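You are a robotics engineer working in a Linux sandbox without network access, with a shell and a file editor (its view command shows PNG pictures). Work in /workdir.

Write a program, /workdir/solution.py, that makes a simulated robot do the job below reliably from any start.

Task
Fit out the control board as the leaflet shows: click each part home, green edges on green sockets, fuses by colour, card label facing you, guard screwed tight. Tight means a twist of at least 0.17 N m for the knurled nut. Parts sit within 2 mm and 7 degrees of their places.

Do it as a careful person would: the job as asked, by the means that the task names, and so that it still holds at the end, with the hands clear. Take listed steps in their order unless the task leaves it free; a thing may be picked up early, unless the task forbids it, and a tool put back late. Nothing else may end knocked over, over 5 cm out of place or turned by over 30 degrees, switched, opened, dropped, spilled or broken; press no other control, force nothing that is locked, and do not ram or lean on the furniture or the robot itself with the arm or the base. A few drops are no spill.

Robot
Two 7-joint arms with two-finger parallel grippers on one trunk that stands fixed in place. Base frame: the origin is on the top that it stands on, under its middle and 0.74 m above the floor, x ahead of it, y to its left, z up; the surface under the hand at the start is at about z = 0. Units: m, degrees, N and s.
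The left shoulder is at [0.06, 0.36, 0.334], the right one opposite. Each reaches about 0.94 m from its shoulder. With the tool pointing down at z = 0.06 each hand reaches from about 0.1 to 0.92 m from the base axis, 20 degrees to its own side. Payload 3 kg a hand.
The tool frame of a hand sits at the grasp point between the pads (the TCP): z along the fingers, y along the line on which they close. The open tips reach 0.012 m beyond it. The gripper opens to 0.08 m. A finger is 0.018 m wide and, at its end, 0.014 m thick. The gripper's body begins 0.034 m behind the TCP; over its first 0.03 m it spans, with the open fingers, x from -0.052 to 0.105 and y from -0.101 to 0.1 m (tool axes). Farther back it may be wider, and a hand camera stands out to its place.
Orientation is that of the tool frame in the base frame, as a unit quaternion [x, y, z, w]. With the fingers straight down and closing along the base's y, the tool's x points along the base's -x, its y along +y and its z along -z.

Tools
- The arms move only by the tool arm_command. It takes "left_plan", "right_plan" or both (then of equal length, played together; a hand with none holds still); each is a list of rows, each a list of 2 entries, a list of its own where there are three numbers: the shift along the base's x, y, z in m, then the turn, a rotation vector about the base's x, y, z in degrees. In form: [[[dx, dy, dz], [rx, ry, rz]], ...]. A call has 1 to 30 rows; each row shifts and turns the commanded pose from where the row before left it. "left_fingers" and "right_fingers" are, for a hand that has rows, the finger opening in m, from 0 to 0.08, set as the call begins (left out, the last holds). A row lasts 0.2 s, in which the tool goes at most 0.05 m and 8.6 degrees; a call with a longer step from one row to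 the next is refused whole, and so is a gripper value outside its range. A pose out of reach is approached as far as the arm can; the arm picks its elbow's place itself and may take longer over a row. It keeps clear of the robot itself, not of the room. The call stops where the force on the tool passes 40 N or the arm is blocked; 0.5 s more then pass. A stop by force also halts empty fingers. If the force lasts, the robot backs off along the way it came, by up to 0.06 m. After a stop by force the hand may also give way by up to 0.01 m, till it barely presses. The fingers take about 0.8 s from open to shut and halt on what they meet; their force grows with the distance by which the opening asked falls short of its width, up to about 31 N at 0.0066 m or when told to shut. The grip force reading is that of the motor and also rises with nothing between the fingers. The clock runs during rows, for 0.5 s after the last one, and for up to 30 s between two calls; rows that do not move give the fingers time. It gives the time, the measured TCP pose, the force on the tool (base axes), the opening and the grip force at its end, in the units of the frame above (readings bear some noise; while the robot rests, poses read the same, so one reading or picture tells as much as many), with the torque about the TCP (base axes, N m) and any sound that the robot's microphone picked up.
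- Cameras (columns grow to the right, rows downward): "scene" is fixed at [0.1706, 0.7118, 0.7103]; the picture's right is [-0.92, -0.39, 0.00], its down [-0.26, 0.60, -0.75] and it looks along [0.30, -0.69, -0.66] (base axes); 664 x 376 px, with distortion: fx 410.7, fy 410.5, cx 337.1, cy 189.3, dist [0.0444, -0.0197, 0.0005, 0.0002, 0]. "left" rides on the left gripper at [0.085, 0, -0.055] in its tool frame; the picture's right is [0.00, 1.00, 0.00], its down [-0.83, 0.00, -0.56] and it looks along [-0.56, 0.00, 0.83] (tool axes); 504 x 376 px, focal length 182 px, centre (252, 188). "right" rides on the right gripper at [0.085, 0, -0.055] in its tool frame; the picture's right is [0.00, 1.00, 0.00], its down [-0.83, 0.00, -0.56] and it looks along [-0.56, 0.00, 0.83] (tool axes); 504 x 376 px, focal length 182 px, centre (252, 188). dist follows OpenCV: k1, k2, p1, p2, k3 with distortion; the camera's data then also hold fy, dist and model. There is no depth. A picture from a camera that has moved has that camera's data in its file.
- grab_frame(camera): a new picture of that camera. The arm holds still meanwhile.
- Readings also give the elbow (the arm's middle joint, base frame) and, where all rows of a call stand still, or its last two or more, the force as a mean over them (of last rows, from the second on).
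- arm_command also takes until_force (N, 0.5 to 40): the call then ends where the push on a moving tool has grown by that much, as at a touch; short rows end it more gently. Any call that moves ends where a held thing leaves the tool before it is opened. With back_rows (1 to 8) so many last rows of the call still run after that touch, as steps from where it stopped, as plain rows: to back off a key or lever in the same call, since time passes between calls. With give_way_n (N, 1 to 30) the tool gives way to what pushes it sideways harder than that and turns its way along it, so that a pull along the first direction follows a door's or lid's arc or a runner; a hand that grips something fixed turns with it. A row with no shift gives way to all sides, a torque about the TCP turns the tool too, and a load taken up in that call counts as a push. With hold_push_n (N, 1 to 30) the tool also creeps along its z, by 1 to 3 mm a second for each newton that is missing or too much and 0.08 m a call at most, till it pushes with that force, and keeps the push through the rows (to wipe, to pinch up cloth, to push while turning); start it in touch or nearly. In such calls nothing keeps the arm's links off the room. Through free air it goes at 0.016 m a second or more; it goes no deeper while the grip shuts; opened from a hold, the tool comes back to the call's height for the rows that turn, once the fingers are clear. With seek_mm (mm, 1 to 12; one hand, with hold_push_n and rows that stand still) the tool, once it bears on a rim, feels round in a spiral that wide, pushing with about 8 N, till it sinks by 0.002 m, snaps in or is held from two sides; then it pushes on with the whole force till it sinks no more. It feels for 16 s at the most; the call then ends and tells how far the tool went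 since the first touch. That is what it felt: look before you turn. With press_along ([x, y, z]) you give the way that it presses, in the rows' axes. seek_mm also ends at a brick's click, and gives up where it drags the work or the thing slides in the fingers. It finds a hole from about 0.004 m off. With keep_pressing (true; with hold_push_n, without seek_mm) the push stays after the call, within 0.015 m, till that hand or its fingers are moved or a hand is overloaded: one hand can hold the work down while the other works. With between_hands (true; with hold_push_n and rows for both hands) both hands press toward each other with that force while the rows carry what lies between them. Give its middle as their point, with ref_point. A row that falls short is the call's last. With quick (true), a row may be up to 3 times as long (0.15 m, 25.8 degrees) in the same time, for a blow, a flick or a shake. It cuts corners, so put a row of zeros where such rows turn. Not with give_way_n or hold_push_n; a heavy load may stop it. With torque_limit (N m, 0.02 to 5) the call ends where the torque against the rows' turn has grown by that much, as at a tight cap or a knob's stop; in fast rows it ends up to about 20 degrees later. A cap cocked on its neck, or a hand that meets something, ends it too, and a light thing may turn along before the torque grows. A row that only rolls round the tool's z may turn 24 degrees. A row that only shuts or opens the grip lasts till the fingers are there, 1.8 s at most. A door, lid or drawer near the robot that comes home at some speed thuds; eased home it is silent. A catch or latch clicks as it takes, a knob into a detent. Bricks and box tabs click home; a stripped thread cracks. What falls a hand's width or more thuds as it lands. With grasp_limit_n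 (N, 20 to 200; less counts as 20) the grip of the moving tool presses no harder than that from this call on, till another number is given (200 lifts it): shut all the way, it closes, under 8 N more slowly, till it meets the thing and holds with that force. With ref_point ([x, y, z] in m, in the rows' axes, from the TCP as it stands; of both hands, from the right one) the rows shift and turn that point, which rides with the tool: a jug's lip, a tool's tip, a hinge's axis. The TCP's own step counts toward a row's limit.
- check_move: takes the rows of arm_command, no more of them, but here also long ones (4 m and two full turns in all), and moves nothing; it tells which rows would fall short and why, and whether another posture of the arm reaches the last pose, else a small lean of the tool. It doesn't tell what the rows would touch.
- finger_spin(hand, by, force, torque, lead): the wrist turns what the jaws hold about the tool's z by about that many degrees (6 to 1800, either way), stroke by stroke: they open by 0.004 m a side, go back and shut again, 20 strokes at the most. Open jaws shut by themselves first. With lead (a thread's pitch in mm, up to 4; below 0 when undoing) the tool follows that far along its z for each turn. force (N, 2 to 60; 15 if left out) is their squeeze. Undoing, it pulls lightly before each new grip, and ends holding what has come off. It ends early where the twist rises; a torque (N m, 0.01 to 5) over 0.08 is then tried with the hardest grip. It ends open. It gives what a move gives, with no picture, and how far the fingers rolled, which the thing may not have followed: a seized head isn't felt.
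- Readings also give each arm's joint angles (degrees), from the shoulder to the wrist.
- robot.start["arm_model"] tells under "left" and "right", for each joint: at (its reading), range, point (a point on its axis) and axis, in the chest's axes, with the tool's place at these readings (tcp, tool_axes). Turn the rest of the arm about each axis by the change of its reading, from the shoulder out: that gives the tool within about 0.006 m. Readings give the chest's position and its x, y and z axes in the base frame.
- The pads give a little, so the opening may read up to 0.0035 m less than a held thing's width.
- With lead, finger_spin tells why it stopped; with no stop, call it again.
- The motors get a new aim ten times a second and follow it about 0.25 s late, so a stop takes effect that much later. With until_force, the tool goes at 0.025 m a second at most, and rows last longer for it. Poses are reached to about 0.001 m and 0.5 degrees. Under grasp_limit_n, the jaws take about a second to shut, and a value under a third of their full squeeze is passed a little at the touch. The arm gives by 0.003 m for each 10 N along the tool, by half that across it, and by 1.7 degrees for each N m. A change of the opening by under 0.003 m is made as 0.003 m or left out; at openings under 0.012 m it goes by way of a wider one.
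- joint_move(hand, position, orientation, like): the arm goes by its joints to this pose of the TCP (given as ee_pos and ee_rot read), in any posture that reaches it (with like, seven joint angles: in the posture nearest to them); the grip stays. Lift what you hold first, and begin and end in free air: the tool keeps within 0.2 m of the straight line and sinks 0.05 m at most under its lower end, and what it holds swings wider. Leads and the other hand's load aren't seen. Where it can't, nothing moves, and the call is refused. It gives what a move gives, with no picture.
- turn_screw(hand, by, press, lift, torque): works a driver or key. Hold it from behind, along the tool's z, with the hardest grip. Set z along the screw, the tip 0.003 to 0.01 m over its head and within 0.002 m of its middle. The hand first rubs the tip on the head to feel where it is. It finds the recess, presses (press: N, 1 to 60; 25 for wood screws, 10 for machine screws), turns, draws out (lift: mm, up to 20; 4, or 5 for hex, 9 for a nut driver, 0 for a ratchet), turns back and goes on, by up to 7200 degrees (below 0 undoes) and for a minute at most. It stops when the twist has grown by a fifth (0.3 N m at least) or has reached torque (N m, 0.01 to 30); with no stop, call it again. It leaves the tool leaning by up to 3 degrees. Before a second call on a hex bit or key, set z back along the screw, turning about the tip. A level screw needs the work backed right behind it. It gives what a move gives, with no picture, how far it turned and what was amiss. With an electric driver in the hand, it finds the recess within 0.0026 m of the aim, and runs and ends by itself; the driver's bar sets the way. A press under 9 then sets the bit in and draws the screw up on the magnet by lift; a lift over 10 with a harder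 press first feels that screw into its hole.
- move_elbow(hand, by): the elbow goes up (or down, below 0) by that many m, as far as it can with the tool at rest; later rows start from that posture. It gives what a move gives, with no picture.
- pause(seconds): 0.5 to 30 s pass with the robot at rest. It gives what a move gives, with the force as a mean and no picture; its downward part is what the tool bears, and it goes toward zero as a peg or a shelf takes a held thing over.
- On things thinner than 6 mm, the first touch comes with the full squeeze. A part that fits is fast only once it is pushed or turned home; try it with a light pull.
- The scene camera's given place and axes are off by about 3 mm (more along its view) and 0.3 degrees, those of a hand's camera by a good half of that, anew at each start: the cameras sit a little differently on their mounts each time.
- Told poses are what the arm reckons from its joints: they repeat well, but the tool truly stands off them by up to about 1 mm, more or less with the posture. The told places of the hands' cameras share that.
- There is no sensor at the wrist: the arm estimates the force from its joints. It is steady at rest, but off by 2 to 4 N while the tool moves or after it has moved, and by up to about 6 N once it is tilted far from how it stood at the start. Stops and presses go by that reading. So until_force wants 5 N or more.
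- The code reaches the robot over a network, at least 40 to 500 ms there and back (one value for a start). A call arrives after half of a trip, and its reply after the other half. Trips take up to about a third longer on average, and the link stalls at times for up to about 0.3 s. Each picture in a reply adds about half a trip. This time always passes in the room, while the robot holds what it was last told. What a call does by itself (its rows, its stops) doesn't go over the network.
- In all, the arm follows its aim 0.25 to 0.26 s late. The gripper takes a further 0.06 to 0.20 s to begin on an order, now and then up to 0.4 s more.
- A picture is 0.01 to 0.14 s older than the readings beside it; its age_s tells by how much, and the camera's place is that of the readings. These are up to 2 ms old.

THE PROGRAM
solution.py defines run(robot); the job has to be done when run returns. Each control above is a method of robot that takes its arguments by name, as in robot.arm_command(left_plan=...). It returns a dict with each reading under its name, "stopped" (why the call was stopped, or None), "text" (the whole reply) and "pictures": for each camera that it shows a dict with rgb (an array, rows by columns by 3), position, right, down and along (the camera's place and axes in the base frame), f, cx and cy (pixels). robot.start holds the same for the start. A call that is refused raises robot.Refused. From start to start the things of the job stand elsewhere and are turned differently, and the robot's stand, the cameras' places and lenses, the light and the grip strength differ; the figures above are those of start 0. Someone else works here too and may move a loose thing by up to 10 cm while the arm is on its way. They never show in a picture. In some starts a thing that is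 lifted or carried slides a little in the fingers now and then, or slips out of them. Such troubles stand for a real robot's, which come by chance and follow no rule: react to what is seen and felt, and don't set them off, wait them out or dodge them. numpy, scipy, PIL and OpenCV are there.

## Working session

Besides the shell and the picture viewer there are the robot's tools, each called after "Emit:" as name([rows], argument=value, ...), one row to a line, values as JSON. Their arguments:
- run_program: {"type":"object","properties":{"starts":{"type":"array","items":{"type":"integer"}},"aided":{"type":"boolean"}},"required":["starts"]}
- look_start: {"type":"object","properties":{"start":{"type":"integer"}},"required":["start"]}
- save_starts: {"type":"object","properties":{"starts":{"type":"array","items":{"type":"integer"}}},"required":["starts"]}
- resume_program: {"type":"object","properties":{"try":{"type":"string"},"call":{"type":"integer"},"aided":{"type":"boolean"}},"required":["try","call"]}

Start 0 reads:
clock: 0.0
left_ee_pos: [0.6055, 0.267, 0.2628]
left_ee_rot: [-0.001, 1.0, 0.0, 0.0]
left_contact_force: [-0.1, 0.2, -0.2]
left_wrist_torque: [-0.02, -0.01, -0.01]
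left_opening: 0.08
left_grip_force: 0.0
left_joint angles: [4.4, 5.4, 5.4, 122.6, -0.6, 52.0, 10.2]
left_elbow: [0.171, 0.344, 0.6411]
right_ee_pos: [0.5198, -0.3095, 0.2845]
right_ee_rot: [-0.001, 1.0, 0.0, 0.0]
right_contact_force: [-0.1, 0.0, 0.0]
right_wrist_torque: [0.0, -0.01, 0.0]
right_opening: 0.08
right_grip_force: 0.1
right_joint angles: [1.6, -11.2, 4.5, 138.7, 1.1, 52.5, 5.4]
right_elbow: [0.079, -0.3531, 0.6599]
chest position: [0.0, 0.0, 0.334]
chest axes: [[1.0, 0.0004, 0.0], [-0.0004, 1.0, 0.0], [0.0, 0.0, 1.0]]
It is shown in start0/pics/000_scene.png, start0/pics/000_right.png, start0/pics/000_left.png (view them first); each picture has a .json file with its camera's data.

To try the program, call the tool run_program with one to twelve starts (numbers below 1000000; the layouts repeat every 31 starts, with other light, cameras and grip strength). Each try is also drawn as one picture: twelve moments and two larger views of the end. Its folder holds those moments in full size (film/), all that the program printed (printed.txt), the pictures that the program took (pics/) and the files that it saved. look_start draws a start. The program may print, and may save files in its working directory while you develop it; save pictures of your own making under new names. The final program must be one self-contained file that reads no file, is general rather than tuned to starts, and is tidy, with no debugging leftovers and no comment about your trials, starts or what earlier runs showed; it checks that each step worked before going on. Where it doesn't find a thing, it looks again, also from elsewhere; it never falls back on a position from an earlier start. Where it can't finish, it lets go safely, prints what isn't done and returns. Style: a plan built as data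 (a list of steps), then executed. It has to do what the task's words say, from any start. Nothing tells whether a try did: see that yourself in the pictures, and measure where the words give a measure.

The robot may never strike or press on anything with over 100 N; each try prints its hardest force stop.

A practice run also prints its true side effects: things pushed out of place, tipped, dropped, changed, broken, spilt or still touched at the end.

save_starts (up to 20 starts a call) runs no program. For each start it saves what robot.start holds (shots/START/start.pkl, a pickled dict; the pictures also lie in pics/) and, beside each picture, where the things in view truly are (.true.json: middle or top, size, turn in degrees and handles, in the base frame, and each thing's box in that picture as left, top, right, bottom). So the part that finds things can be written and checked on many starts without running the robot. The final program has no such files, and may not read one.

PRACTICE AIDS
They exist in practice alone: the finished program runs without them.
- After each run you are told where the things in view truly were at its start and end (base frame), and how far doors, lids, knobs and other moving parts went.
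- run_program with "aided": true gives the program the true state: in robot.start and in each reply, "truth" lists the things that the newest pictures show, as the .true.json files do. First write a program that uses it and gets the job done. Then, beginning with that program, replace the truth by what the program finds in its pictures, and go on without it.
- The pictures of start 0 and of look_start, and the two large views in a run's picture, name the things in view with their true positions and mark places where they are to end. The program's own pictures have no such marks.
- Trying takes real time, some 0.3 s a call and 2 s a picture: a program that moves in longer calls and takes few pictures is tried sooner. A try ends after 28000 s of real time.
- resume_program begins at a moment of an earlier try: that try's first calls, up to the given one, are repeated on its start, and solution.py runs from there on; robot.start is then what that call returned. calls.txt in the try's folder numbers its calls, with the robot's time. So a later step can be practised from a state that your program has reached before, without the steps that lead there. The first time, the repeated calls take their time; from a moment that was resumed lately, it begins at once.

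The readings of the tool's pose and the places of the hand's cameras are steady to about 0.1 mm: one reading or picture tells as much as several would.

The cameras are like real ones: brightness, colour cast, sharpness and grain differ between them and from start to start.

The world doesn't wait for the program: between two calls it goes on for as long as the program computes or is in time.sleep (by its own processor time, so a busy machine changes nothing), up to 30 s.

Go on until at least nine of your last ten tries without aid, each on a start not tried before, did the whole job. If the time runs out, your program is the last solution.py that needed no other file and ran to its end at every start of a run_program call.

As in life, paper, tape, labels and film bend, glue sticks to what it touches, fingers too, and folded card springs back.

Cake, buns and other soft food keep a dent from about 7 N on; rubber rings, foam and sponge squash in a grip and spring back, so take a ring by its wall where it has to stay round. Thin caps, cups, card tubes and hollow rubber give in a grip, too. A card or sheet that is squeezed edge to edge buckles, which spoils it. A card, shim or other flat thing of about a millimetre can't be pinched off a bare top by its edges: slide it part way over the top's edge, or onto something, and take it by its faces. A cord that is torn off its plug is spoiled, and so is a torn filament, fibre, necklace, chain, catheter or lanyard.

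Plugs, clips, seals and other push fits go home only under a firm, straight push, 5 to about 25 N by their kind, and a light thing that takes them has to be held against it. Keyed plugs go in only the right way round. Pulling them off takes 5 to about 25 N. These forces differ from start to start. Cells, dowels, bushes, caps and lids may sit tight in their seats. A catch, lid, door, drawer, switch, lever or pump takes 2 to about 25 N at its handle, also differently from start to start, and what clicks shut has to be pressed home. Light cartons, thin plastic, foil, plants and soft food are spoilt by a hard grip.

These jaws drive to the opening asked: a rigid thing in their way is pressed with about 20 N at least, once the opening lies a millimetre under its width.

```bash
cd /workdir; ls -laR . | head -50; cat start0/pics/*.json; nproc; free -g; python3 -V; pip list 2>/dev/null
```

```text
.:
total 16
drwxr-xr-x  4 agent agent 4096 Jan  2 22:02 .
drwxr-xr-x 22 root  root  4096 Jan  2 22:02 ..
drwxr-xr-x  2 agent agent 4096 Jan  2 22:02 pics
drwxr-xr-x  3 agent agent 4096 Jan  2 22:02 start0

./pics:
total 8
drwxr-xr-x 2 agent agent 4096 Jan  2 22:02 .
drwxr-xr-x 4 agent agent 4096 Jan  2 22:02 ..

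./start0:
total 12
drwxr-xr-x 3 agent agent 4096 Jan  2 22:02 .
drwxr-xr-x 4 agent agent 4096 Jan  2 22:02 ..
drwxr-xr-x 2 agent agent 4096 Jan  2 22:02 pics

./start0/pics:
total 932
drwxr-xr-x 2 agent agent   4096 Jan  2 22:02 .
drwxr-xr-x 3 agent agent   4096 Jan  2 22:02 ..
-rw-r--r-- 1 agent agent    197 Jan  1  1970 000_left.json
-rw-r--r-- 1 agent agent 307887 Jan  1  1970 000_left.png
-rw-r--r-- 1 agent agent    196 Jan  1  1970 000_right.json
-rw-r--r-- 1 agent agent 242130 Jan  1  1970 000_right.png
-rw-r--r-- 1 agent agent    277 Jan  1  1970 000_scene.json
-rw-r--r-- 1 agent agent 374446 Jan  1  1970 000_scene.png
{"position": [0.5199, 0.2675, 0.3183], "right": [-0.0007, 1.0, -0.0012], "down": [0.8269, 0.0013, 0.5624], "along": [0.5624, -0.0006, -0.8269], "f": 182.0, "cx": 252.0, "cy": 188.0, "age_s": 0.046}{"position": [0.4358, -0.3092, 0.3391], "right": [-0.0005, 1.0, -0.001], "down": [0.8273, 0.001, 0.5616], "along": [0.5616, -0.0006, -0.8273], "f": 182.0, "cx": 252.0, "cy": 188.0, "age_s": 0.026}{"position": [0.1706, 0.7118, 0.7103], "right": [-0.9187, -0.3949, 0.0], "down": [-0.2593, 0.6033, -0.7542], "along": [0.2978, -0.6929, -0.6567], "f": 410.7, "cx": 337.1, "cy": 189.3, "fy": 410.5, "dist": [0.0444, -0.0197, 0.0005, 0.0002, 0], "model": "radial", "age_s": 0.028}2
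               total        used        free      shared  buff/cache   available
Mem:               3           0           3           0           0           3
Swap:              0           0           0
Python 3.13.15
```

View /workdir/start0/pics/000_scene.png

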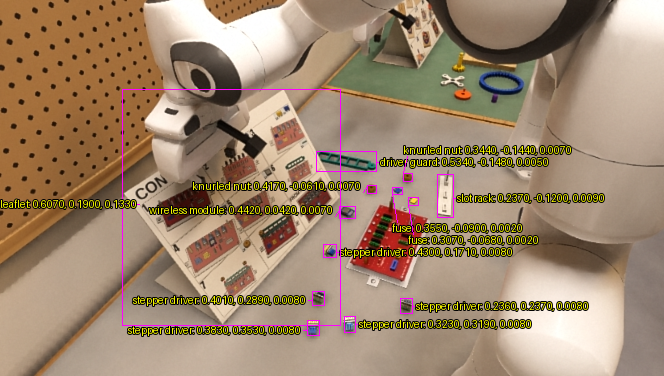

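View /workdir/start0/pics/000_left.png

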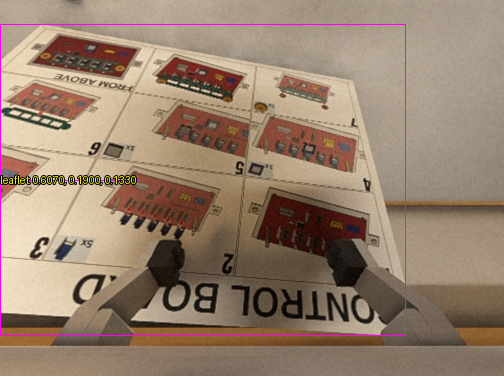

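View /workdir/start0/pics/000_right.png

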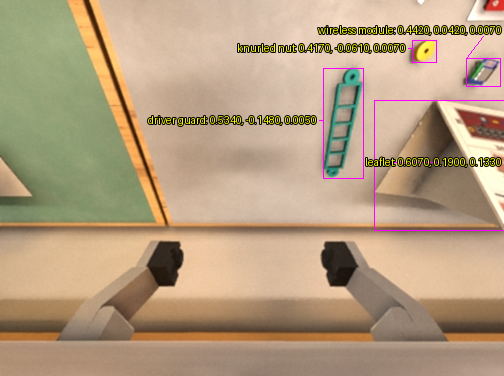

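Emit:
save_starts(starts=[0,1,2,3,4,5,6,7,8,9,10,11,12,13,14,15])

```text
shots/0: start.pkl, pics/000_scene.true.json, pics/000_right.true.json, pics/000_left.true.json
shots/1: start.pkl, pics/000_scene.true.json, pics/000_right.true.json, pics/000_left.true.json
shots/2: start.pkl, pics/000_scene.true.json, pics/000_right.true.json, pics/000_left.true.json
shots/3: start.pkl, pics/000_scene.true.json, pics/000_right.true.json, pics/000_left.true.json
shots/4: start.pkl, pics/000_scene.true.json, pics/000_right.true.json, pics/000_left.true.json
shots/5: start.pkl, pics/000_scene.true.json, pics/000_right.true.json, pics/000_left.true.json
shots/6: start.pkl, pics/000_scene.true.json, pics/000_right.true.json, pics/000_left.true.json
shots/7: start.pkl, pics/000_scene.true.json, pics/000_right.true.json, pics/000_left.true.json
shots/8: start.pkl, pics/000_scene.true.json, pics/000_right.true.json, pics/000_left.true.json
shots/9: start.pkl, pics/000_scene.true.json, pics/000_right.true.json, pics/000_left.true.json
shots/10: start.pkl, pics/000_scene.true.json, pics/000_right.true.json, pics/000_left.true.json
shots/11: start.pkl, pics/000_scene.true.json, pics/000_right.true.json, pics/000_left.true.json
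shots/12: start.pkl, pics/000_scene.true.json, pics/000_right.true.json, pics/000_left.true.json
shots/13: start.pkl, pics/000_scene.true.json, pics/000_right.true.json, pics/000_left.true.json
shots/14: start.pkl, pics/000_scene.true.json, pics/000_right.true.json, pics/000_left.true.json
shots/15: start.pkl, pics/000_scene.true.json, pics/000_right.true.json, pics/000_left.true.json
```

```bash
cd /workdir; python3 -c "
import numpy, scipy, PIL, cv2; print(numpy.__version__, scipy.__version__, PIL.__version__, cv2.__version__)
import pkgutil; print([m.name for m in pkgutil.iter_modules() if 'site-packages' in str(m.module_finder)])"; which gcc g++ cc; ls -R shots | head -40
```

```text
2.3.5 1.16.1 12.3.0 4.12.0
['OpenGL', 'PIL', 'absl', 'etils', 'fsspec', 'glfw', 'importlib_resources', 'mujoco', 'numpy', 'scipy', 'typing_extensions', 'zipp']
shots:
0
1
10
11
12
13
14
15
2
3
4
5
6
7
8
9

shots/0:
pics
start.pkl

shots/0/pics:
000_left.json
000_left.png
000_left.true.json
000_right.json
000_right.png
000_right.true.json
000_scene.json
000_scene.png
000_scene.true.json

shots/1:
pics
start.pkl

shots/1/pics:
000_left.json
000_left.pngwhich: no gcc in (/usr/local/sbin:/usr/local/bin:/usr/sbin:/usr/bin:/sbin:/bin)
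which: no g++ in (/usr/local/sbin:/usr/local/bin:/usr/sbin:/usr/bin:/sbin:/bin)
which: no cc in (/usr/local/sbin:/usr/local/bin:/usr/sbin:/usr/bin:/sbin:/bin)
```

```bash
cd /workdir; cat shots/0/pics/000_scene.true.json; echo; python3 -c "
import pickle
s=pickle.load(open('shots/0/start.pkl','rb'))
for k,v in s.items():
    if k=='pictures':
        for c,p in v.items(): print(c,{a:(b if a!='rgb' else b.shape) for a,b in p.items()})
    else: print(k,':',v)
"
```

```text
{"time_s": 0.0, "things": [{"name": "driver guard", "centre": [0.534, -0.148, 0.005], "size": [0.193, 0.038, 0.01], "yaw": 5.0, "tilt": 0, "foot_top_z": [0.0, 0.01], "box": [316, 151, 376, 171]}, {"name": "stepper driver", "centre": [0.401, 0.289, 0.008], "size": [0.015, 0.02, 0.024], "yaw": -91.0, "tilt": 105, "foot_top_z": [-0.003, 0.018], "box": [312, 291, 324, 305]}, {"name": "stepper driver", "centre": [0.383, 0.353, 0.008], "size": [0.015, 0.02, 0.024], "yaw": 113.0, "tilt": 105, "foot_top_z": [-0.003, 0.018], "box": [307, 320, 319, 335]}, {"name": "stepper driver", "centre": [0.43, 0.171, 0.008], "size": [0.015, 0.02, 0.024], "yaw": 175.0, "tilt": 105, "foot_top_z": [-0.003, 0.018], "box": [323, 244, 336, 257]}, {"name": "stepper driver", "centre": [0.236, 0.237, 0.008], "size": [0.015, 0.02, 0.024], "yaw": -89.0, "tilt": 105, "foot_top_z": [-0.003, 0.018], "box": [400, 298, 412, 313]}, {"name": "stepper driver", "centre": [0.323, 0.319, 0.008], "size": [0.015, 0.02, 0.024], "yaw": 119.0, "tilt": 105, "foot_top_z": [-0.003, 0.018], "box": [344, 316, 355, 332]}, {"name": "fuse", "centre": [0.355, -0.09, 0.002], "size": [0.019, 0.005, 0.02], "yaw": -111.0, "tilt": 87, "foot_top_z": [-0.001, 0.005], "box": [392, 187, 402, 194]}, {"name": "fuse", "centre": [0.307, -0.068, 0.002], "size": [0.019, 0.005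, 0.02], "yaw": -103.0, "tilt": 87, "foot_top_z": [-0.001, 0.005], "box": [408, 197, 418, 205]}, {"name": "wireless module", "centre": [0.442, 0.042, 0.007], "size": [0.026, 0.032, 0.014], "yaw": 81.0, "tilt": 0, "foot_top_z": [0.0, 0.014], "box": [339, 206, 355, 218]}, {"name": "knurled nut", "centre": [0.344, -0.144, 0.007], "size": [0.025, 0.025, 0.014], "yaw": -158.0, "tilt": 0, "foot_top_z": [0.0, 0.014], "box": [403, 173, 412, 181]}, {"name": "knurled nut", "centre": [0.417, -0.061, 0.007], "size": [0.025, 0.025, 0.014], "yaw": 137.0, "tilt": 0, "foot_top_z": [0.0, 0.014], "box": [367, 185, 376, 193]}, {"name": "leaflet", "centre": [0.607, 0.19, 0.133], "size": [0.42, 0.193, 0.265], "yaw": -99.0, "tilt": 0, "foot_top_z": [0.0, 0.265], "box": [122, 89, 340, 325]}, {"name": "slot rack", "centre": [0.237, -0.12, 0.009], "size": [0.15, 0.032, 0.018], "yaw": -80.0, "tilt": 0, "foot_top_z": [0.0, 0.018], "box": [437, 174, 453, 217]}]}
stopped : None
text : clock: 0.0
left_ee_pos: [0.6055, 0.267, 0.2628]
left_ee_rot: [-0.001, 1.0, 0.0, 0.0]
left_contact_force: [-0.1, 0.2, -0.2]
left_wrist_torque: [-0.02, -0.01, -0.01]
left_opening: 0.08
left_grip_force: 0.0
left_joint angles: [4.4, 5.4, 5.4, 122.6, -0.6, 52.0, 10.2]
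left_elbow: [0.171, 0.344, 0.6411]
right_ee_pos: [0.5198, -0.3095, 0.2845]
right_ee_rot: [-0.001, 1.0, 0.0, 0.0]
right_contact_force: [-0.1, 0.0, 0.0]
right_wrist_torque: [0.0, -0.01, 0.0]
right_opening: 0.08
right_grip_force: 0.1
right_joint angles: [1.6, -11.2, 4.5, 138.7, 1.1, 52.5, 5.4]
right_elbow: [0.079, -0.3531, 0.6599]
chest position: [0.0, 0.0, 0.334]
chest axes: [[1.0, 0.0004, 0.0], [-0.0004, 1.0, 0.0], [0.0, 0.0, 1.0]]
clock : 0.0
left_ee_pos : [0.6055, 0.267, 0.2628]
left_ee_rot : [-0.001, 1.0, 0.0, 0.0]
left_contact_force : [-0.1, 0.2, -0.2]
left_wrist_torque : [-0.02, -0.01, -0.01]
left_opening : 0.08
left_grip_force : 0.0
left_joint angles : [4.4, 5.4, 5.4, 122.6, -0.6, 52.0, 10.2]
left_elbow : [0.171, 0.344, 0.6411]
right_ee_pos : [0.5198, -0.3095, 0.2845]
right_ee_rot : [-0.001, 1.0, 0.0, 0.0]
right_contact_force : [-0.1, 0.0, 0.0]
right_wrist_torque : [0.0, -0.01, 0.0]
right_opening : 0.08
right_grip_force : 0.1
right_joint angles : [1.6, -11.2, 4.5, 138.7, 1.1, 52.5, 5.4]
right_elbow : [0.079, -0.3531, 0.6599]
chest position : [0.0, 0.0, 0.334]
chest axes : [[1.0, 0.0004, 0.0], [-0.0004, 1.0, 0.0], [0.0, 0.0, 1.0]]
scene {'position': array([0.1706, 0.7118, 0.7103]), 'right': array([-0.9187, -0.3949,  0.    ]), 'down': array([-0.2593,  0.6033, -0.7542]), 'along': array([ 0.2978, -0.6929, -0.6567]), 'f': 410.7, 'cx': 337.1, 'cy': 189.3, 'fy': 410.5, 'dist': array([ 0.0444, -0.0197,  0.0005,  0.0002,  0.    ]), 'model': 'radial', 'age_s': 0.028, 'rgb': (376, 664, 3)}
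right {'position': array([ 0.4358, -0.3092,  0.3391]), 'right': array([-5.e-04,  1.e+00, -1.e-03]), 'down': array([0.8273, 0.001 , 0.5616]), 'along': array([ 5.616e-01, -6.000e-04, -8.273e-01]), 'f': 182.0, 'cx': 252.0, 'cy': 188.0, 'age_s': 0.026, 'rgb': (376, 504, 3)}
left {'position': array([0.5199, 0.2675, 0.3183]), 'right': array([-7.0e-04,  1.0e+00, -1.2e-03]), 'down': array([0.8269, 0.0013, 0.5624]), 'along': array([ 5.624e-01, -6.000e-04, -8.269e-01]), 'f': 182.0, 'cx': 252.0, 'cy': 188.0, 'age_s': 0.046, 'rgb': (376, 504, 3)}
arm_model : {'left': {'at': [4.4, 5.41, 5.38, 122.58, -0.63, 52.0, 10.18], 'range': [[-164.0, 164.0], [-99.0, 99.0], [-164.0, 164.0], [6.0, 174.0], [-164.0, 164.0], [-33.0, 179.0], [-209.0, 119.0]], 'point': [[0.06, 0.36, 0.0], [0.06, 0.36, 0.0], [0.0897, 0.3577, 0.3146], [0.1707, 0.3437, 0.3069], [0.5188, 0.2823, 0.1357], [0.5188, 0.2823, 0.1357], [0.6054, 0.2668, 0.0287]], 'axis': [[0.0, 0.0, -1.0], [0.0767, 0.9971, 0.0], [-0.0941, 0.0072, -0.9955], [0.1694, 0.9855, -0.0088], [-0.776, 0.1389, 0.6153], [0.1761, 0.9844, -0.0001], [-0.0004, 0.0002, 1.0]], 'slides': [False, False, False, False, False, False, False], 'tcp': [0.6055, 0.2668, -0.0713], 'tool_axes': [[-1.0, -0.0006, -0.0004], [-0.0006, 1.0, -0.0002], [0.0004, -0.0002, -1.0]]}, 'right': {'at': [1.63, -11.19, 4.52, 138.7, 1.11, 52.46, 5.36], 'range': [[-164.0, 164.0], [-99.0, 99.0], [-164.0, 164.0], [6.0, 174.0], [-164.0, 164.0], [-33.0, 179.0], [-209.0, 119.0]], 'point': [[0.06, -0.36, 0.0], [0.06, -0.36, 0.0], [-0.0013, -0.3617, 0.31], [0.0792, -0.3529, 0.326], [0.4322, -0.318, 0.1574], [0.4322, -0.318, 0.1574], [0.5198, -0.3097, 0.0504]], 'axis': [[0.0, 0.0, 1.0], [-0.0285, 0.9996, 0.0], [-0.194, -0.0055, 0.981], [-0.1057, 0.9943, -0.0153], [0.7894, 0.0746, -0.6093], [-0.094, 0.9956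, 0.0001], [0.0, 0.0001, -1.0]], 'slides': [False, False, False, False, False, False, False], 'tcp': [0.5198, -0.3097, -0.0496], 'tool_axes': [[-1.0, -0.0006, 0.0], [-0.0006, 1.0, 0.0001], [0.0, 0.0001, -1.0]]}}
```

```bash
cd /workdir; mkdir -p tmp; python3 -c "
import cv2, numpy as np
for n,rg in enumerate([range(0,6),range(6,12)]):
    ims=[cv2.imread(f'shots/{i}/pics/000_scene.png') for i in rg]
    cv2.imwrite(f'tmp/m{n}.png',np.vstack([np.hstack(ims[i:i+2]) for i in (0,2,4)]))
"
```

```text
(no output)
```

View /workdir/tmp/m0.png

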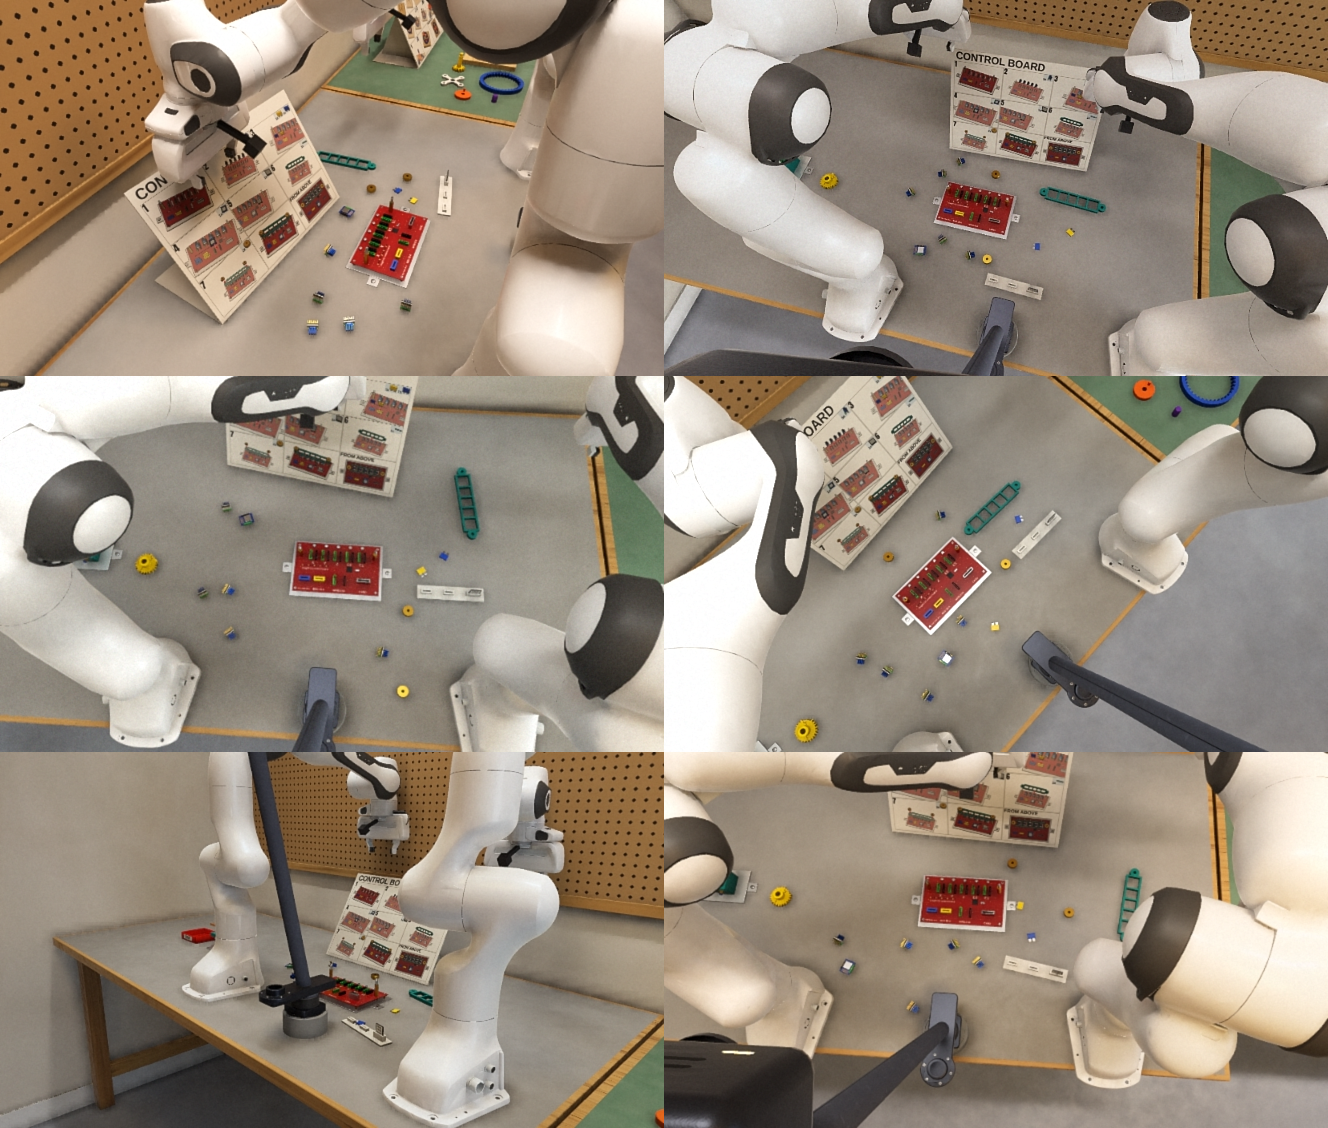

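Emit:
save_starts(starts=[16,17,18,19,20,21,22,23,24,25,26,27,28,29,30])

```text
shots/16: start.pkl, pics/000_scene.true.json, pics/000_right.true.json, pics/000_left.true.json
shots/17: start.pkl, pics/000_scene.true.json, pics/000_right.true.json, pics/000_left.true.json
shots/18: start.pkl, pics/000_scene.true.json, pics/000_right.true.json, pics/000_left.true.json
shots/19: start.pkl, pics/000_scene.true.json, pics/000_right.true.json, pics/000_left.true.json
shots/20: start.pkl, pics/000_scene.true.json, pics/000_right.true.json, pics/000_left.true.json
shots/21: start.pkl, pics/000_scene.true.json, pics/000_right.true.json, pics/000_left.true.json
shots/22: start.pkl, pics/000_scene.true.json, pics/000_right.true.json, pics/000_left.true.json
shots/23: start.pkl, pics/000_scene.true.json, pics/000_right.true.json, pics/000_left.true.json
shots/24: start.pkl, pics/000_scene.true.json, pics/000_right.true.json, pics/000_left.true.json
shots/25: start.pkl, pics/000_scene.true.json, pics/000_right.true.json, pics/000_left.true.json
shots/26: start.pkl, pics/000_scene.true.json, pics/000_right.true.json, pics/000_left.true.json
shots/27: start.pkl, pics/000_scene.true.json, pics/000_right.true.json, pics/000_left.true.json
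shots/28: start.pkl, pics/000_scene.true.json, pics/000_right.true.json, pics/000_left.true.json
shots/29: start.pkl, pics/000_scene.true.json, pics/000_right.true.json, pics/000_left.true.json
shots/30: start.pkl, pics/000_scene.true.json, pics/000_right.true.json, pics/000_left.true.json
```

```bash
cd /workdir; cat > tmp/lst.py <<'E'
import json,pickle,sys
for i in map(int,sys.argv[1:]):
    s=pickle.load(open(f'shots/{i}/start.pkl','rb'))
    th={}
    for c in ('scene','left','right'):
        for t in json.load(open(f'shots/{i}/pics/000_{c}.true.json'))['things']:
            th[(t['name'],tuple(t['centre']))]=t
    print('==',i,s['left_ee_pos'],s['right_ee_pos'],s['chest position'],s['pictures']['scene']['position'], s['pictures']['left']['f'])
    for k in sorted(th):
        t=th[k]; print('   ',t['name'],t['centre'],t['yaw'],t['tilt'], t['size'] if i<2 else '')
E
python3 tmp/lst.py 0 1 2 3 4 5
```

```text
== 0 [0.6055, 0.267, 0.2628] [0.5198, -0.3095, 0.2845] [0.0, 0.0, 0.334] [0.1706 0.7118 0.7103] 182.0
    driver guard [0.534, -0.148, 0.005] 5.0 0 [0.193, 0.038, 0.01]
    fuse [0.307, -0.068, 0.002] -103.0 87 [0.019, 0.005, 0.02]
    fuse [0.355, -0.09, 0.002] -111.0 87 [0.019, 0.005, 0.02]
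    knurled nut [0.344, -0.144, 0.007] -158.0 0 [0.025, 0.025, 0.014]
    knurled nut [0.417, -0.061, 0.007] 137.0 0 [0.025, 0.025, 0.014]
    leaflet [0.607, 0.19, 0.133] -99.0 0 [0.42, 0.193, 0.265]
    slot rack [0.237, -0.12, 0.009] -80.0 0 [0.15, 0.032, 0.018]
    stepper driver [0.236, 0.237, 0.008] -89.0 105 [0.015, 0.02, 0.024]
    stepper driver [0.323, 0.319, 0.008] 119.0 105 [0.015, 0.02, 0.024]
    stepper driver [0.383, 0.353, 0.008] 113.0 105 [0.015, 0.02, 0.024]
    stepper driver [0.401, 0.289, 0.008] -91.0 105 [0.015, 0.02, 0.024]
    stepper driver [0.43, 0.171, 0.008] 175.0 105 [0.015, 0.02, 0.024]
    wireless module [0.442, 0.042, 0.007] 81.0 0 [0.026, 0.032, 0.014]
== 1 [0.6004, 0.311, 0.3128] [0.5315, -0.1757, 0.2762] [-0.0001, 0.0, 0.3341] [-0.0813 -0.0303  1.0304] 182.0
    driver guard [0.407, -0.123, 0.005] -94.0 0 [0.193, 0.038, 0.01]
    fuse [0.247, -0.049, 0.002] 7.0 87 [0.019, 0.005, 0.02]
    fuse [0.311, -0.134, 0.002] -124.0 87 [0.019, 0.005, 0.02]
    knurled nut [0.179, 0.072, 0.007] 102.0 0 [0.025, 0.025, 0.014]
    knurled nut [0.433, 0.11, 0.007] -69.0 0 [0.025, 0.025, 0.014]
    leaflet [0.595, 0.066, 0.133] -87.0 0 [0.42, 0.193, 0.265]
    memory card [0.127, -0.063, 0.021] -92.0 0 [0.024, 0.002, 0.032]
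    stepper driver [0.18, 0.119, 0.008] -61.0 105 [0.015, 0.02, 0.024]
    stepper driver [0.206, 0.207, 0.008] 50.0 105 [0.015, 0.02, 0.024]
    stepper driver [0.32, 0.337, 0.008] 134.0 105 [0.015, 0.02, 0.024]
    stepper driver [0.4, 0.266, 0.008] 110.0 105 [0.015, 0.02, 0.024]
    stepper driver [0.452, 0.225, 0.008] -50.0 105 [0.015, 0.02, 0.024]
    wireless module [0.161, 0.255, 0.007] 9.0 0 [0.026, 0.032, 0.014]
== 2 [0.557, 0.0528, 0.2852] [0.4512, -0.5006, 0.333] [-0.0, 0.0002, 0.3341] [-0.0725 -0.0354  1.0878] 182.0
    driver guard [0.509, -0.313, 0.005] -173.0 0 
    fuse [0.323, -0.207, 0.002] 125.0 87 
    fuse [0.368, -0.259, 0.002] -117.0 87 
    knurled nut [0.05, -0.167, 0.007] -49.0 0 
    knurled nut [0.226, -0.175, 0.007] 178.0 0 
    leaflet [0.639, 0.06, 0.133] -99.0 0 
    memory card [0.276, -0.321, 0.021] -89.0 0 
    slot rack [0.276, -0.271, 0.009] -89.0 0 
    stepper driver [0.13, -0.122, 0.008] -101.0 105 
    stepper driver [0.149, 0.214, 0.008] -139.0 105 
    stepper driver [0.238, 0.29, 0.008] 33.0 105 
    stepper driver [0.248, 0.232, 0.008] -112.0 105 
    stepper driver [0.458, 0.268, 0.008] 16.0 105 
    wireless module [0.427, 0.214, 0.007] 22.0 0 
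== 3 [0.5438, 0.1357, 0.3501] [0.4762, -0.384, 0.2998] [0.0, 0.0, 0.3339] [0.0809 0.0843 1.0352] 182.0
    driver guard [0.361, -0.188, 0.005] -92.0 0 
    fuse [0.151, 0.025, 0.002] -131.0 87 
    fuse [0.292, -0.213, 0.002] 150.0 87 
    knurled nut [0.236, -0.102, 0.007] 94.0 0 
    knurled nut [0.458, 0.082, 0.007] 129.0 0 
    leaflet [0.629, -0.02, 0.133] -85.0 0 
    memory card [0.231, -0.263, 0.021] -91.0 0 
    slot rack [0.232, -0.213, 0.009] -91.0 0 
    stepper driver [0.153, 0.245, 0.008] -171.0 105 
    stepper driver [0.217, 0.072, 0.008] 180.0 105 
    stepper driver [0.262, 0.272, 0.008] 98.0 105 
    stepper driver [0.326, 0.292, 0.008] 125.0 105 
    stepper driver [0.443, -0.082, 0.008] -120.0 105 
    wireless module [0.183, 0.157, 0.007] -81.0 0 
== 4 [0.6166, 0.324, 0.3488] [0.5942, -0.1758, 0.2912] [0.0001, -0.0, 0.334] [-0.6681 -0.7942  0.4765] 182.0
    driver guard [0.334, -0.113, 0.005] -102.0 0 
    fuse [0.098, -0.074, 0.007] 97.0 87 
    fuse [0.223, -0.072, 0.002] 7.0 87 
    knurled nut [0.37, 0.123, 0.007] 177.0 0 
    leaflet [0.526, 0.19, 0.133] -90.0 0 
    memory card [0.077, -0.152, 0.021] -101.0 0 
    stepper driver [0.205, 0.29, 0.008] -175.0 105 
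    stepper driver [0.36, 0.291, 0.008] -37.0 105 
    wireless module [0.255, 0.368, 0.007] 33.0 0 
== 5 [0.4838, -0.0347, 0.2904] [0.4603, -0.5148, 0.3718] [-0.0, 0.0, 0.3341] [-0.0988 -0.1262  1.1102] 182.0
    driver guard [0.334, -0.412, 0.005] 172.0 0 
    fuse [0.238, -0.179, 0.002] 102.0 87 
    fuse [0.317, -0.145, 0.003] -10.0 93 
    knurled nut [0.303, -0.265, 0.007] -55.0 0 
    knurled nut [0.423, -0.122, 0.007] -165.0 0 
    leaflet [0.581, -0.028, 0.133] -92.0 0 
    memory card [0.152, -0.241, 0.021] -100.0 0 
    stepper driver [0.052, 0.081, 0.008] -120.0 105 
    stepper driver [0.166, -0.058, 0.008] -134.0 105 
    stepper driver [0.2, 0.114, 0.008] -108.0 105 
    stepper driver [0.2, 0.274, 0.008] -22.0 105 
    stepper driver [0.206, 0.004, 0.008] 125.0 105 
    wireless module [0.137, 0.243, 0.007] 69.0 0 
```

View /workdir/tmp/m1.png

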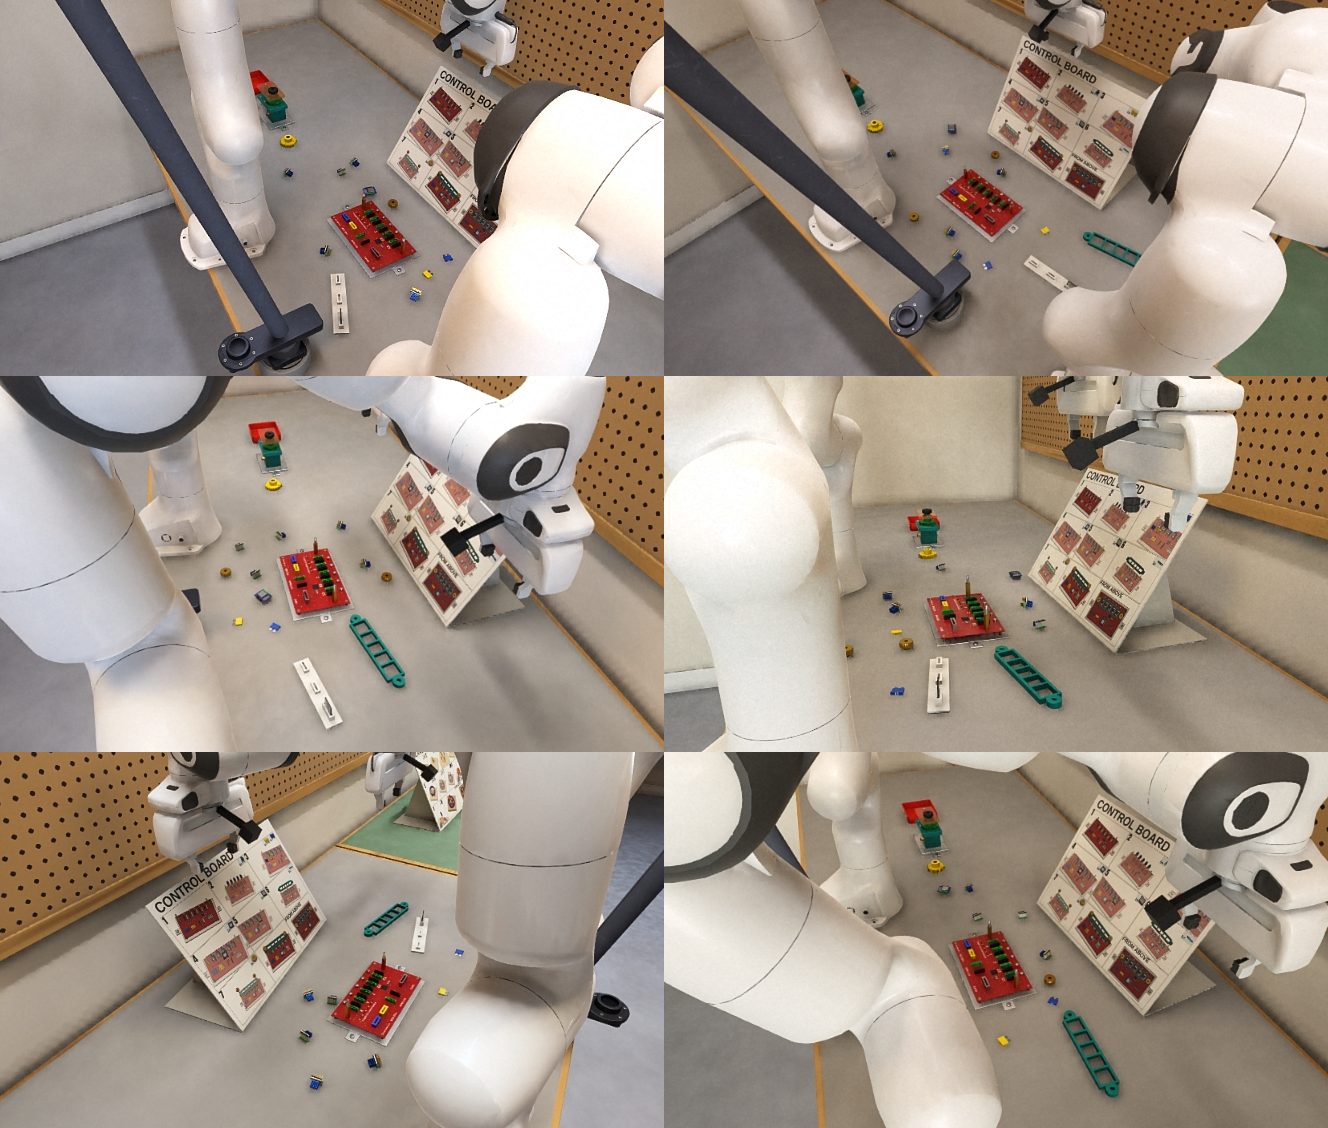

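```bash
cd /workdir; cat > tmp/lay.py <<'E'
import json,pickle,sys,cv2,numpy as np
tiles=[]
import collections
allth=collections.defaultdict(list)
for i in range(31):
    s=pickle.load(open(f'shots/{i}/start.pkl','rb'))
    th={}
    for c in ('scene','left','right'):
        for t in json.load(open(f'shots/{i}/pics/000_{c}.true.json'))['things']:
            th[(t['name'],tuple(t['centre']))]=t
    for t in th.values(): allth[t['name']].append((i,t['centre'],t['yaw'],t['tilt']))
    print(i,s['left_ee_pos'],s['right_ee_pos'],s['pictures']['scene']['position'],s['pictures']['scene']['rgb'].shape,s['pictures']['left']['rgb'].shape,s['pictures']['left']['f'],s['pictures']['right']['f'],'dist' in s['pictures']['left'], s['arm_model']['left']['point'][0])
for n,l in allth.items():
    c=np.array([x[1] for x in l]); print(n,len(l),c.min(0),c.max(0),'tilts',collections.Counter(x[3] for x in l),'z',collections.Counter(x[1][2] for x in l))
    if n in('leaflet','slot rack','memory card','driver guard'): print('   ',[(x[0],x[1][:2],x[2]) for x in l])
E
python3 tmp/lay.py
```

```text
0 [0.6055, 0.267, 0.2628] [0.5198, -0.3095, 0.2845] [0.1706 0.7118 0.7103] (376, 664, 3) (376, 504, 3) 182.0 182.0 False [0.06, 0.36, 0.0]
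1 [0.6004, 0.311, 0.3128] [0.5315, -0.1757, 0.2762] [-0.0813 -0.0303  1.0304] (376, 664, 3) (376, 504, 3) 182.0 182.0 False [0.06, 0.36, 0.0]
2 [0.557, 0.0528, 0.2852] [0.4512, -0.5006, 0.333] [-0.0725 -0.0354  1.0878] (376, 664, 3) (376, 504, 3) 182.0 182.0 False [0.06, 0.36, 0.0]
3 [0.5438, 0.1357, 0.3501] [0.4762, -0.384, 0.2998] [0.0809 0.0843 1.0352] (376, 664, 3) (376, 504, 3) 182.0 182.0 False [0.06, 0.36, 0.0]
4 [0.6166, 0.324, 0.3488] [0.5942, -0.1758, 0.2912] [-0.6681 -0.7942  0.4765] (376, 664, 3) (376, 504, 3) 182.0 182.0 False [0.06, 0.36, 0.0]
5 [0.4838, -0.0347, 0.2904] [0.4603, -0.5148, 0.3718] [-0.0988 -0.1262  1.1102] (376, 664, 3) (376, 504, 3) 182.0 182.0 False [0.06, 0.36, 0.0]
6 [0.6032, 0.2653, 0.3561] [0.6202, -0.2578, 0.3572] [-0.1551 -0.4807  0.8848] (376, 664, 3) (376, 504, 3) 182.0 182.0 False [0.06, 0.36, 0.0]
7 [0.5644, 0.154, 0.3377] [0.5905, -0.2444, 0.2796] [-0.1685 -0.3354  0.9171] (376, 664, 3) (376, 504, 3) 182.0 182.0 False [0.06, 0.36, 0.0]
8 [0.48, 0.1995, 0.3274] [0.5315, -0.2421, 0.2774] [ 0.1558 -0.6556  0.7184] (376, 664, 3) (376, 504, 3) 182.0 182.0 False [0.06, 0.36, 0.0]
9 [0.5401, 0.0469, 0.3617] [0.4621, -0.3157, 0.3018] [ 0.1488 -0.8132  0.4215] (376, 664, 3) (376, 504, 3) 182.0 182.0 False [0.06, 0.36, 0.0]
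10 [0.6181, 0.185, 0.3093] [0.4693, -0.257, 0.3093] [0.0595 0.6971 0.6669] (376, 664, 3) (376, 504, 3) 182.0 182.0 False [0.06, 0.36, 0.0]
11 [0.6318, 0.1058, 0.3459] [0.4314, -0.3453, 0.3401] [ 0.0346 -0.6762  0.7184] (376, 664, 3) (376, 504, 3) 182.0 182.0 False [0.06, 0.36, 0.0]
12 [0.5507, 0.1027, 0.2818] [0.4609, -0.2979, 0.3475] [ 0.3124 -0.7558  0.6463] (376, 664, 3) (376, 504, 3) 182.0 182.0 False [0.06, 0.36, 0.0]
13 [0.5028, 0.4453, 0.3324] [0.5485, -0.0417, 0.3692] [-0.2236 -0.2756  0.8704] (376, 664, 3) (376, 504, 3) 182.0 182.0 False [0.06, 0.36, 0.0]
14 [0.5308, 0.1766, 0.2651] [0.5674, -0.3304, 0.3364] [-0.4273 -0.5823  0.5333] (376, 664, 3) (376, 504, 3) 182.0 182.0 False [0.06, 0.36, 0.0]
15 [0.6681, 0.0244, 0.3128] [0.5209, -0.4331, 0.3238] [0.0024 0.0494 1.0731] (376, 664, 3) (376, 504, 3) 182.0 182.0 False [0.06, 0.36, 0.0]
16 [0.5521, -0.0922, 0.3185] [0.4686, -0.5047, 0.3208] [ 0.0713 -0.9054  0.6439] (376, 664, 3) (376, 504, 3) 182.0 182.0 False [0.06, 0.36, 0.0]
17 [0.4837, 0.0314, 0.3495] [0.4222, -0.4874, 0.3554] [-0.1083 -0.0928  1.0957] (376, 664, 3) (376, 504, 3) 182.0 182.0 False [0.06, 0.36, 0.0]
18 [0.4831, -0.042, 0.365] [0.3602, -0.3734, 0.35] [-0.0274  0.0765  1.0827] (376, 664, 3) (376, 504, 3) 182.0 182.0 False [0.06, 0.36, 0.0]
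19 [0.5083, 0.3201, 0.2699] [0.6156, -0.1377, 0.2783] [-0.239  -0.2768  0.8441] (376, 664, 3) (376, 504, 3) 182.0 182.0 False [0.06, 0.36, 0.0]
20 [0.6035, 0.0475, 0.292] [0.4969, -0.4518, 0.3654] [ 0.1784 -0.7243  0.8699] (376, 664, 3) (376, 504, 3) 182.0 182.0 False [0.06, 0.36, 0.0]
21 [0.5796, 0.2071, 0.3486] [0.5549, -0.34, 0.2891] [0.16   0.7289 0.8737] (376, 664, 3) (376, 504, 3) 182.0 182.0 False [0.06, 0.36, 0.0]
22 [0.4868, 0.1964, 0.3079] [0.5919, -0.2247, 0.3058] [-0.3592 -0.5481  0.3978] (376, 664, 3) (376, 504, 3) 182.0 182.0 False [0.06, 0.36, 0.0]
23 [0.5411, 0.1002, 0.2998] [0.5112, -0.4024, 0.3008] [ 0.1395 -0.3029  1.1051] (376, 664, 3) (376, 504, 3) 182.0 182.0 False [0.06, 0.36, 0.0]
24 [0.5307, 0.021, 0.2806] [0.4798, -0.5039, 0.2945] [-0.2543  0.2657  0.8924] (376, 664, 3) (376, 504, 3) 182.0 182.0 False [0.06, 0.36, 0.0]
25 [0.6562, 0.1263, 0.3458] [0.5056, -0.482, 0.3662] [ 0.0362 -0.805   0.7738] (376, 664, 3) (376, 504, 3) 182.0 182.0 False [0.06, 0.36, 0.0]
26 [0.5348, 0.2186, 0.3245] [0.5522, -0.3361, 0.2838] [0.0839 0.0349 1.0991] (376, 664, 3) (376, 504, 3) 182.0 182.0 False [0.06, 0.36, 0.0]
27 [0.6831, 0.1493, 0.2801] [0.3972, -0.3714, 0.3077] [ 0.0711 -0.0072  1.0413] (376, 664, 3) (376, 504, 3) 182.0 182.0 False [0.06, 0.36, 0.0]
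28 [0.5774, 0.3175, 0.3265] [0.5027, -0.1972, 0.3478] [ 0.0669 -0.6739  0.658 ] (376, 664, 3) (376, 504, 3) 182.0 182.0 False [0.06, 0.36, 0.0]
29 [0.6158, 0.0404, 0.3185] [0.4854, -0.4743, 0.3014] [ 0.0429 -0.2289  1.0626] (376, 664, 3) (376, 504, 3) 182.0 182.0 False [0.06, 0.36, 0.0]
30 [0.5429, 0.1359, 0.2752] [0.4433, -0.3888, 0.3107] [0.0466 0.0817 1.0988] (376, 664, 3) (376, 504, 3) 182.0 182.0 False [0.06, 0.36, 0.0]
driver guard 30 [ 0.326 -0.412  0.005] [ 0.538 -0.043  0.005] tilts Counter({0: 30}) z Counter({0.005: 30})
    [(0, [0.534, -0.148], 5.0), (1, [0.407, -0.123], -94.0), (2, [0.509, -0.313], -173.0), (3, [0.361, -0.188], -92.0), (4, [0.334, -0.113], -102.0), (5, [0.334, -0.412], 172.0), (7, [0.391, -0.214], 102.0), (8, [0.388, -0.133], -80.0), (9, [0.369, -0.15], -79.0), (10, [0.425, -0.196], 80.0), (11, [0.365, -0.231], 89.0), (12, [0.411, -0.235], 127.0), (13, [0.387, -0.043], -88.0), (14, [0.457, -0.175], -22.0), (15, [0.397, -0.236], -81.0), (16, [0.372, -0.196], -77.0), (17, [0.326, -0.243], -93.0), (18, [0.348, -0.316], 10.0), (19, [0.407, -0.144], -177.0), (20, [0.397, -0.26], -91.0), (21, [0.538, -0.198], 71.0), (22, [0.472, -0.062], -69.0), (23, [0.513, -0.241], -125.0), (24, [0.408, -0.301], -83.0), (25, [0.384, -0.322], -68.0), (26, [0.427, -0.151], -78.0), (27, [0.422, -0.337], -164.0), (28, [0.398, -0.236], 22.0), (29, [0.385, -0.244], -124.0), (30, [0.329, -0.223], -105.0)]
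stepper driver 145 [ 0.048 -0.168  0.008] [0.539 0.543 0.008] tilts Counter({105: 145}) z Counter({0.008: 145})
fuse 61 [ 0.098 -0.275  0.002] [0.434 0.146 0.007] tilts Counter({87: 60, 93: 1}) z Counter({0.002: 58, 0.007: 1, 0.003: 1, 0.005: 1})
wireless module 30 [0.095 0.042 0.007] [0.489 0.437 0.007] tilts Counter({0: 30}) z Counter({0.007: 30})
knurled nut 54 [ 0.05  -0.389  0.007] [0.57  0.256 0.007] tilts Counter({0: 54}) z Counter({0.007: 54})
leaflet 31 [ 0.526 -0.138  0.133] [0.643 0.286 0.133] tilts Counter({0: 31}) z Counter({0.133: 31})
    [(0, [0.607, 0.19], -99.0), (1, [0.595, 0.066], -87.0), (2, [0.639, 0.06], -99.0), (3, [0.629, -0.02], -85.0), (4, [0.526, 0.19], -90.0), (5, [0.581, -0.028], -92.0), (6, [0.601, 0.2], -88.0), (7, [0.56, 0.101], -90.0), (8, [0.635, 0.095], -87.0), (9, [0.626, 0.091], -87.0), (10, [0.633, 0.11], -82.0), (11, [0.573, 0.027], -83.0), (12, [0.595, 0.124], -72.0), (13, [0.603, 0.152], -92.0), (14, [0.546, 0.155], -90.0), (15, [0.629, 0.081], -88.0), (16, [0.561, -0.052], -88.0), (17, [0.583, 0.094], -88.0), (18, [0.608, -0.047], -95.0), (19, [0.63, 0.183], -91.0), (20, [0.571, -0.138], -78.0), (21, [0.639, 0.16], -99.0), (22, [0.632, 0.286], -87.0), (23, [0.603, 0.219], -77.0), (24, [0.615, -0.046], -88.0), (25, [0.643, -0.043], -85.0), (26, [0.621, 0.011], -92.0), (27, [0.641, 0.011], -89.0), (28, [0.639, 0.175], -82.0), (29, [0.637, 0.026], -83.0), (30, [0.609, -0.042], -86.0)]
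slot rack 10 [ 0.232 -0.271  0.009] [ 0.322 -0.086  0.009] tilts Counter({0: 10}) z Counter({0.009: 10})
    [(0, [0.237, -0.12], -80.0), (2, [0.276, -0.271], -89.0), (3, [0.232, -0.213], -91.0), (8, [0.253, -0.194], -80.0), (9, [0.232, -0.138], -99.0), (10, [0.322, -0.175], -74.0), (12, [0.24, -0.126], -87.0), (24, [0.284, -0.222], -56.0), (27, [0.249, -0.23], -91.0), (28, [0.237, -0.086], -86.0)]
memory card 25 [ 0.077 -0.321  0.021] [0.336 0.019 0.021] tilts Counter({0: 25}) z Counter({0.021: 25})
    [(1, [0.127, -0.063], -92.0), (2, [0.276, -0.321], -89.0), (3, [0.231, -0.263], -91.0), (4, [0.077, -0.152], -101.0), (5, [0.152, -0.241], -100.0), (6, [0.133, 0.019], -116.0), (7, [0.231, -0.185], -86.0), (8, [0.262, -0.244], -80.0), (9, [0.224, -0.187], -99.0), (10, [0.336, -0.223], -74.0), (12, [0.242, -0.176], -87.0), (13, [0.205, -0.119], -123.0), (14, [0.262, -0.18], -67.0), (15, [0.226, -0.258], -99.0), (16, [0.155, -0.266], -116.0), (17, [0.097, -0.188], -82.0), (18, [0.103, -0.182], -96.0), (19, [0.151, -0.064], -78.0), (20, [0.249, -0.27], -111.0), (21, [0.139, -0.101], -76.0), (22, [0.257, -0.142], -91.0), (23, [0.234, -0.202], -72.0), (27, [0.248, -0.28], -91.0), (28, [0.24, -0.136], -86.0), (29, [0.263, -0.263], -94.0)]
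```

Emit:
look_start(start=2)

```text
clock: 0.0
left_ee_pos: [0.557, 0.0528, 0.2852]
left_ee_rot: [0.0, 1.0, 0.0, 0.0]
left_contact_force: [0.0, -0.1, 0.0]
left_wrist_torque: [0.01, -0.01, -0.01]
left_opening: 0.08
left_grip_force: 0.0
left_joint angles: [25.2, 8.9, 6.8, 114.3, -1.3, 56.8, 32.6]
left_elbow: [0.1731, 0.2959, 0.6329]
right_ee_pos: [0.4512, -0.5006, 0.333]
right_ee_rot: [0.0, 1.0, 0.0, 0.0]
right_contact_force: [-0.1, 0.1, 0.1]
right_wrist_torque: [-0.02, -0.01, 0.0]
right_opening: 0.08
right_grip_force: 0.0
right_joint angles: [-20.0, -23.0, 0.2, 142.4, 0.1, 60.5, -19.9]
right_elbow: [0.0158, -0.3429, 0.6569]
chest position: [-0.0, 0.0002, 0.3341]
chest axes: [[1.0, 0.0004, 0.0], [-0.0004, 1.0, 0.0], [0.0, 0.0, 1.0]]
pictures: runs/003_start2/pics/000_scene.png, runs/003_start2/pics/000_right.png, runs/003_start2/pics/000_left.png
```

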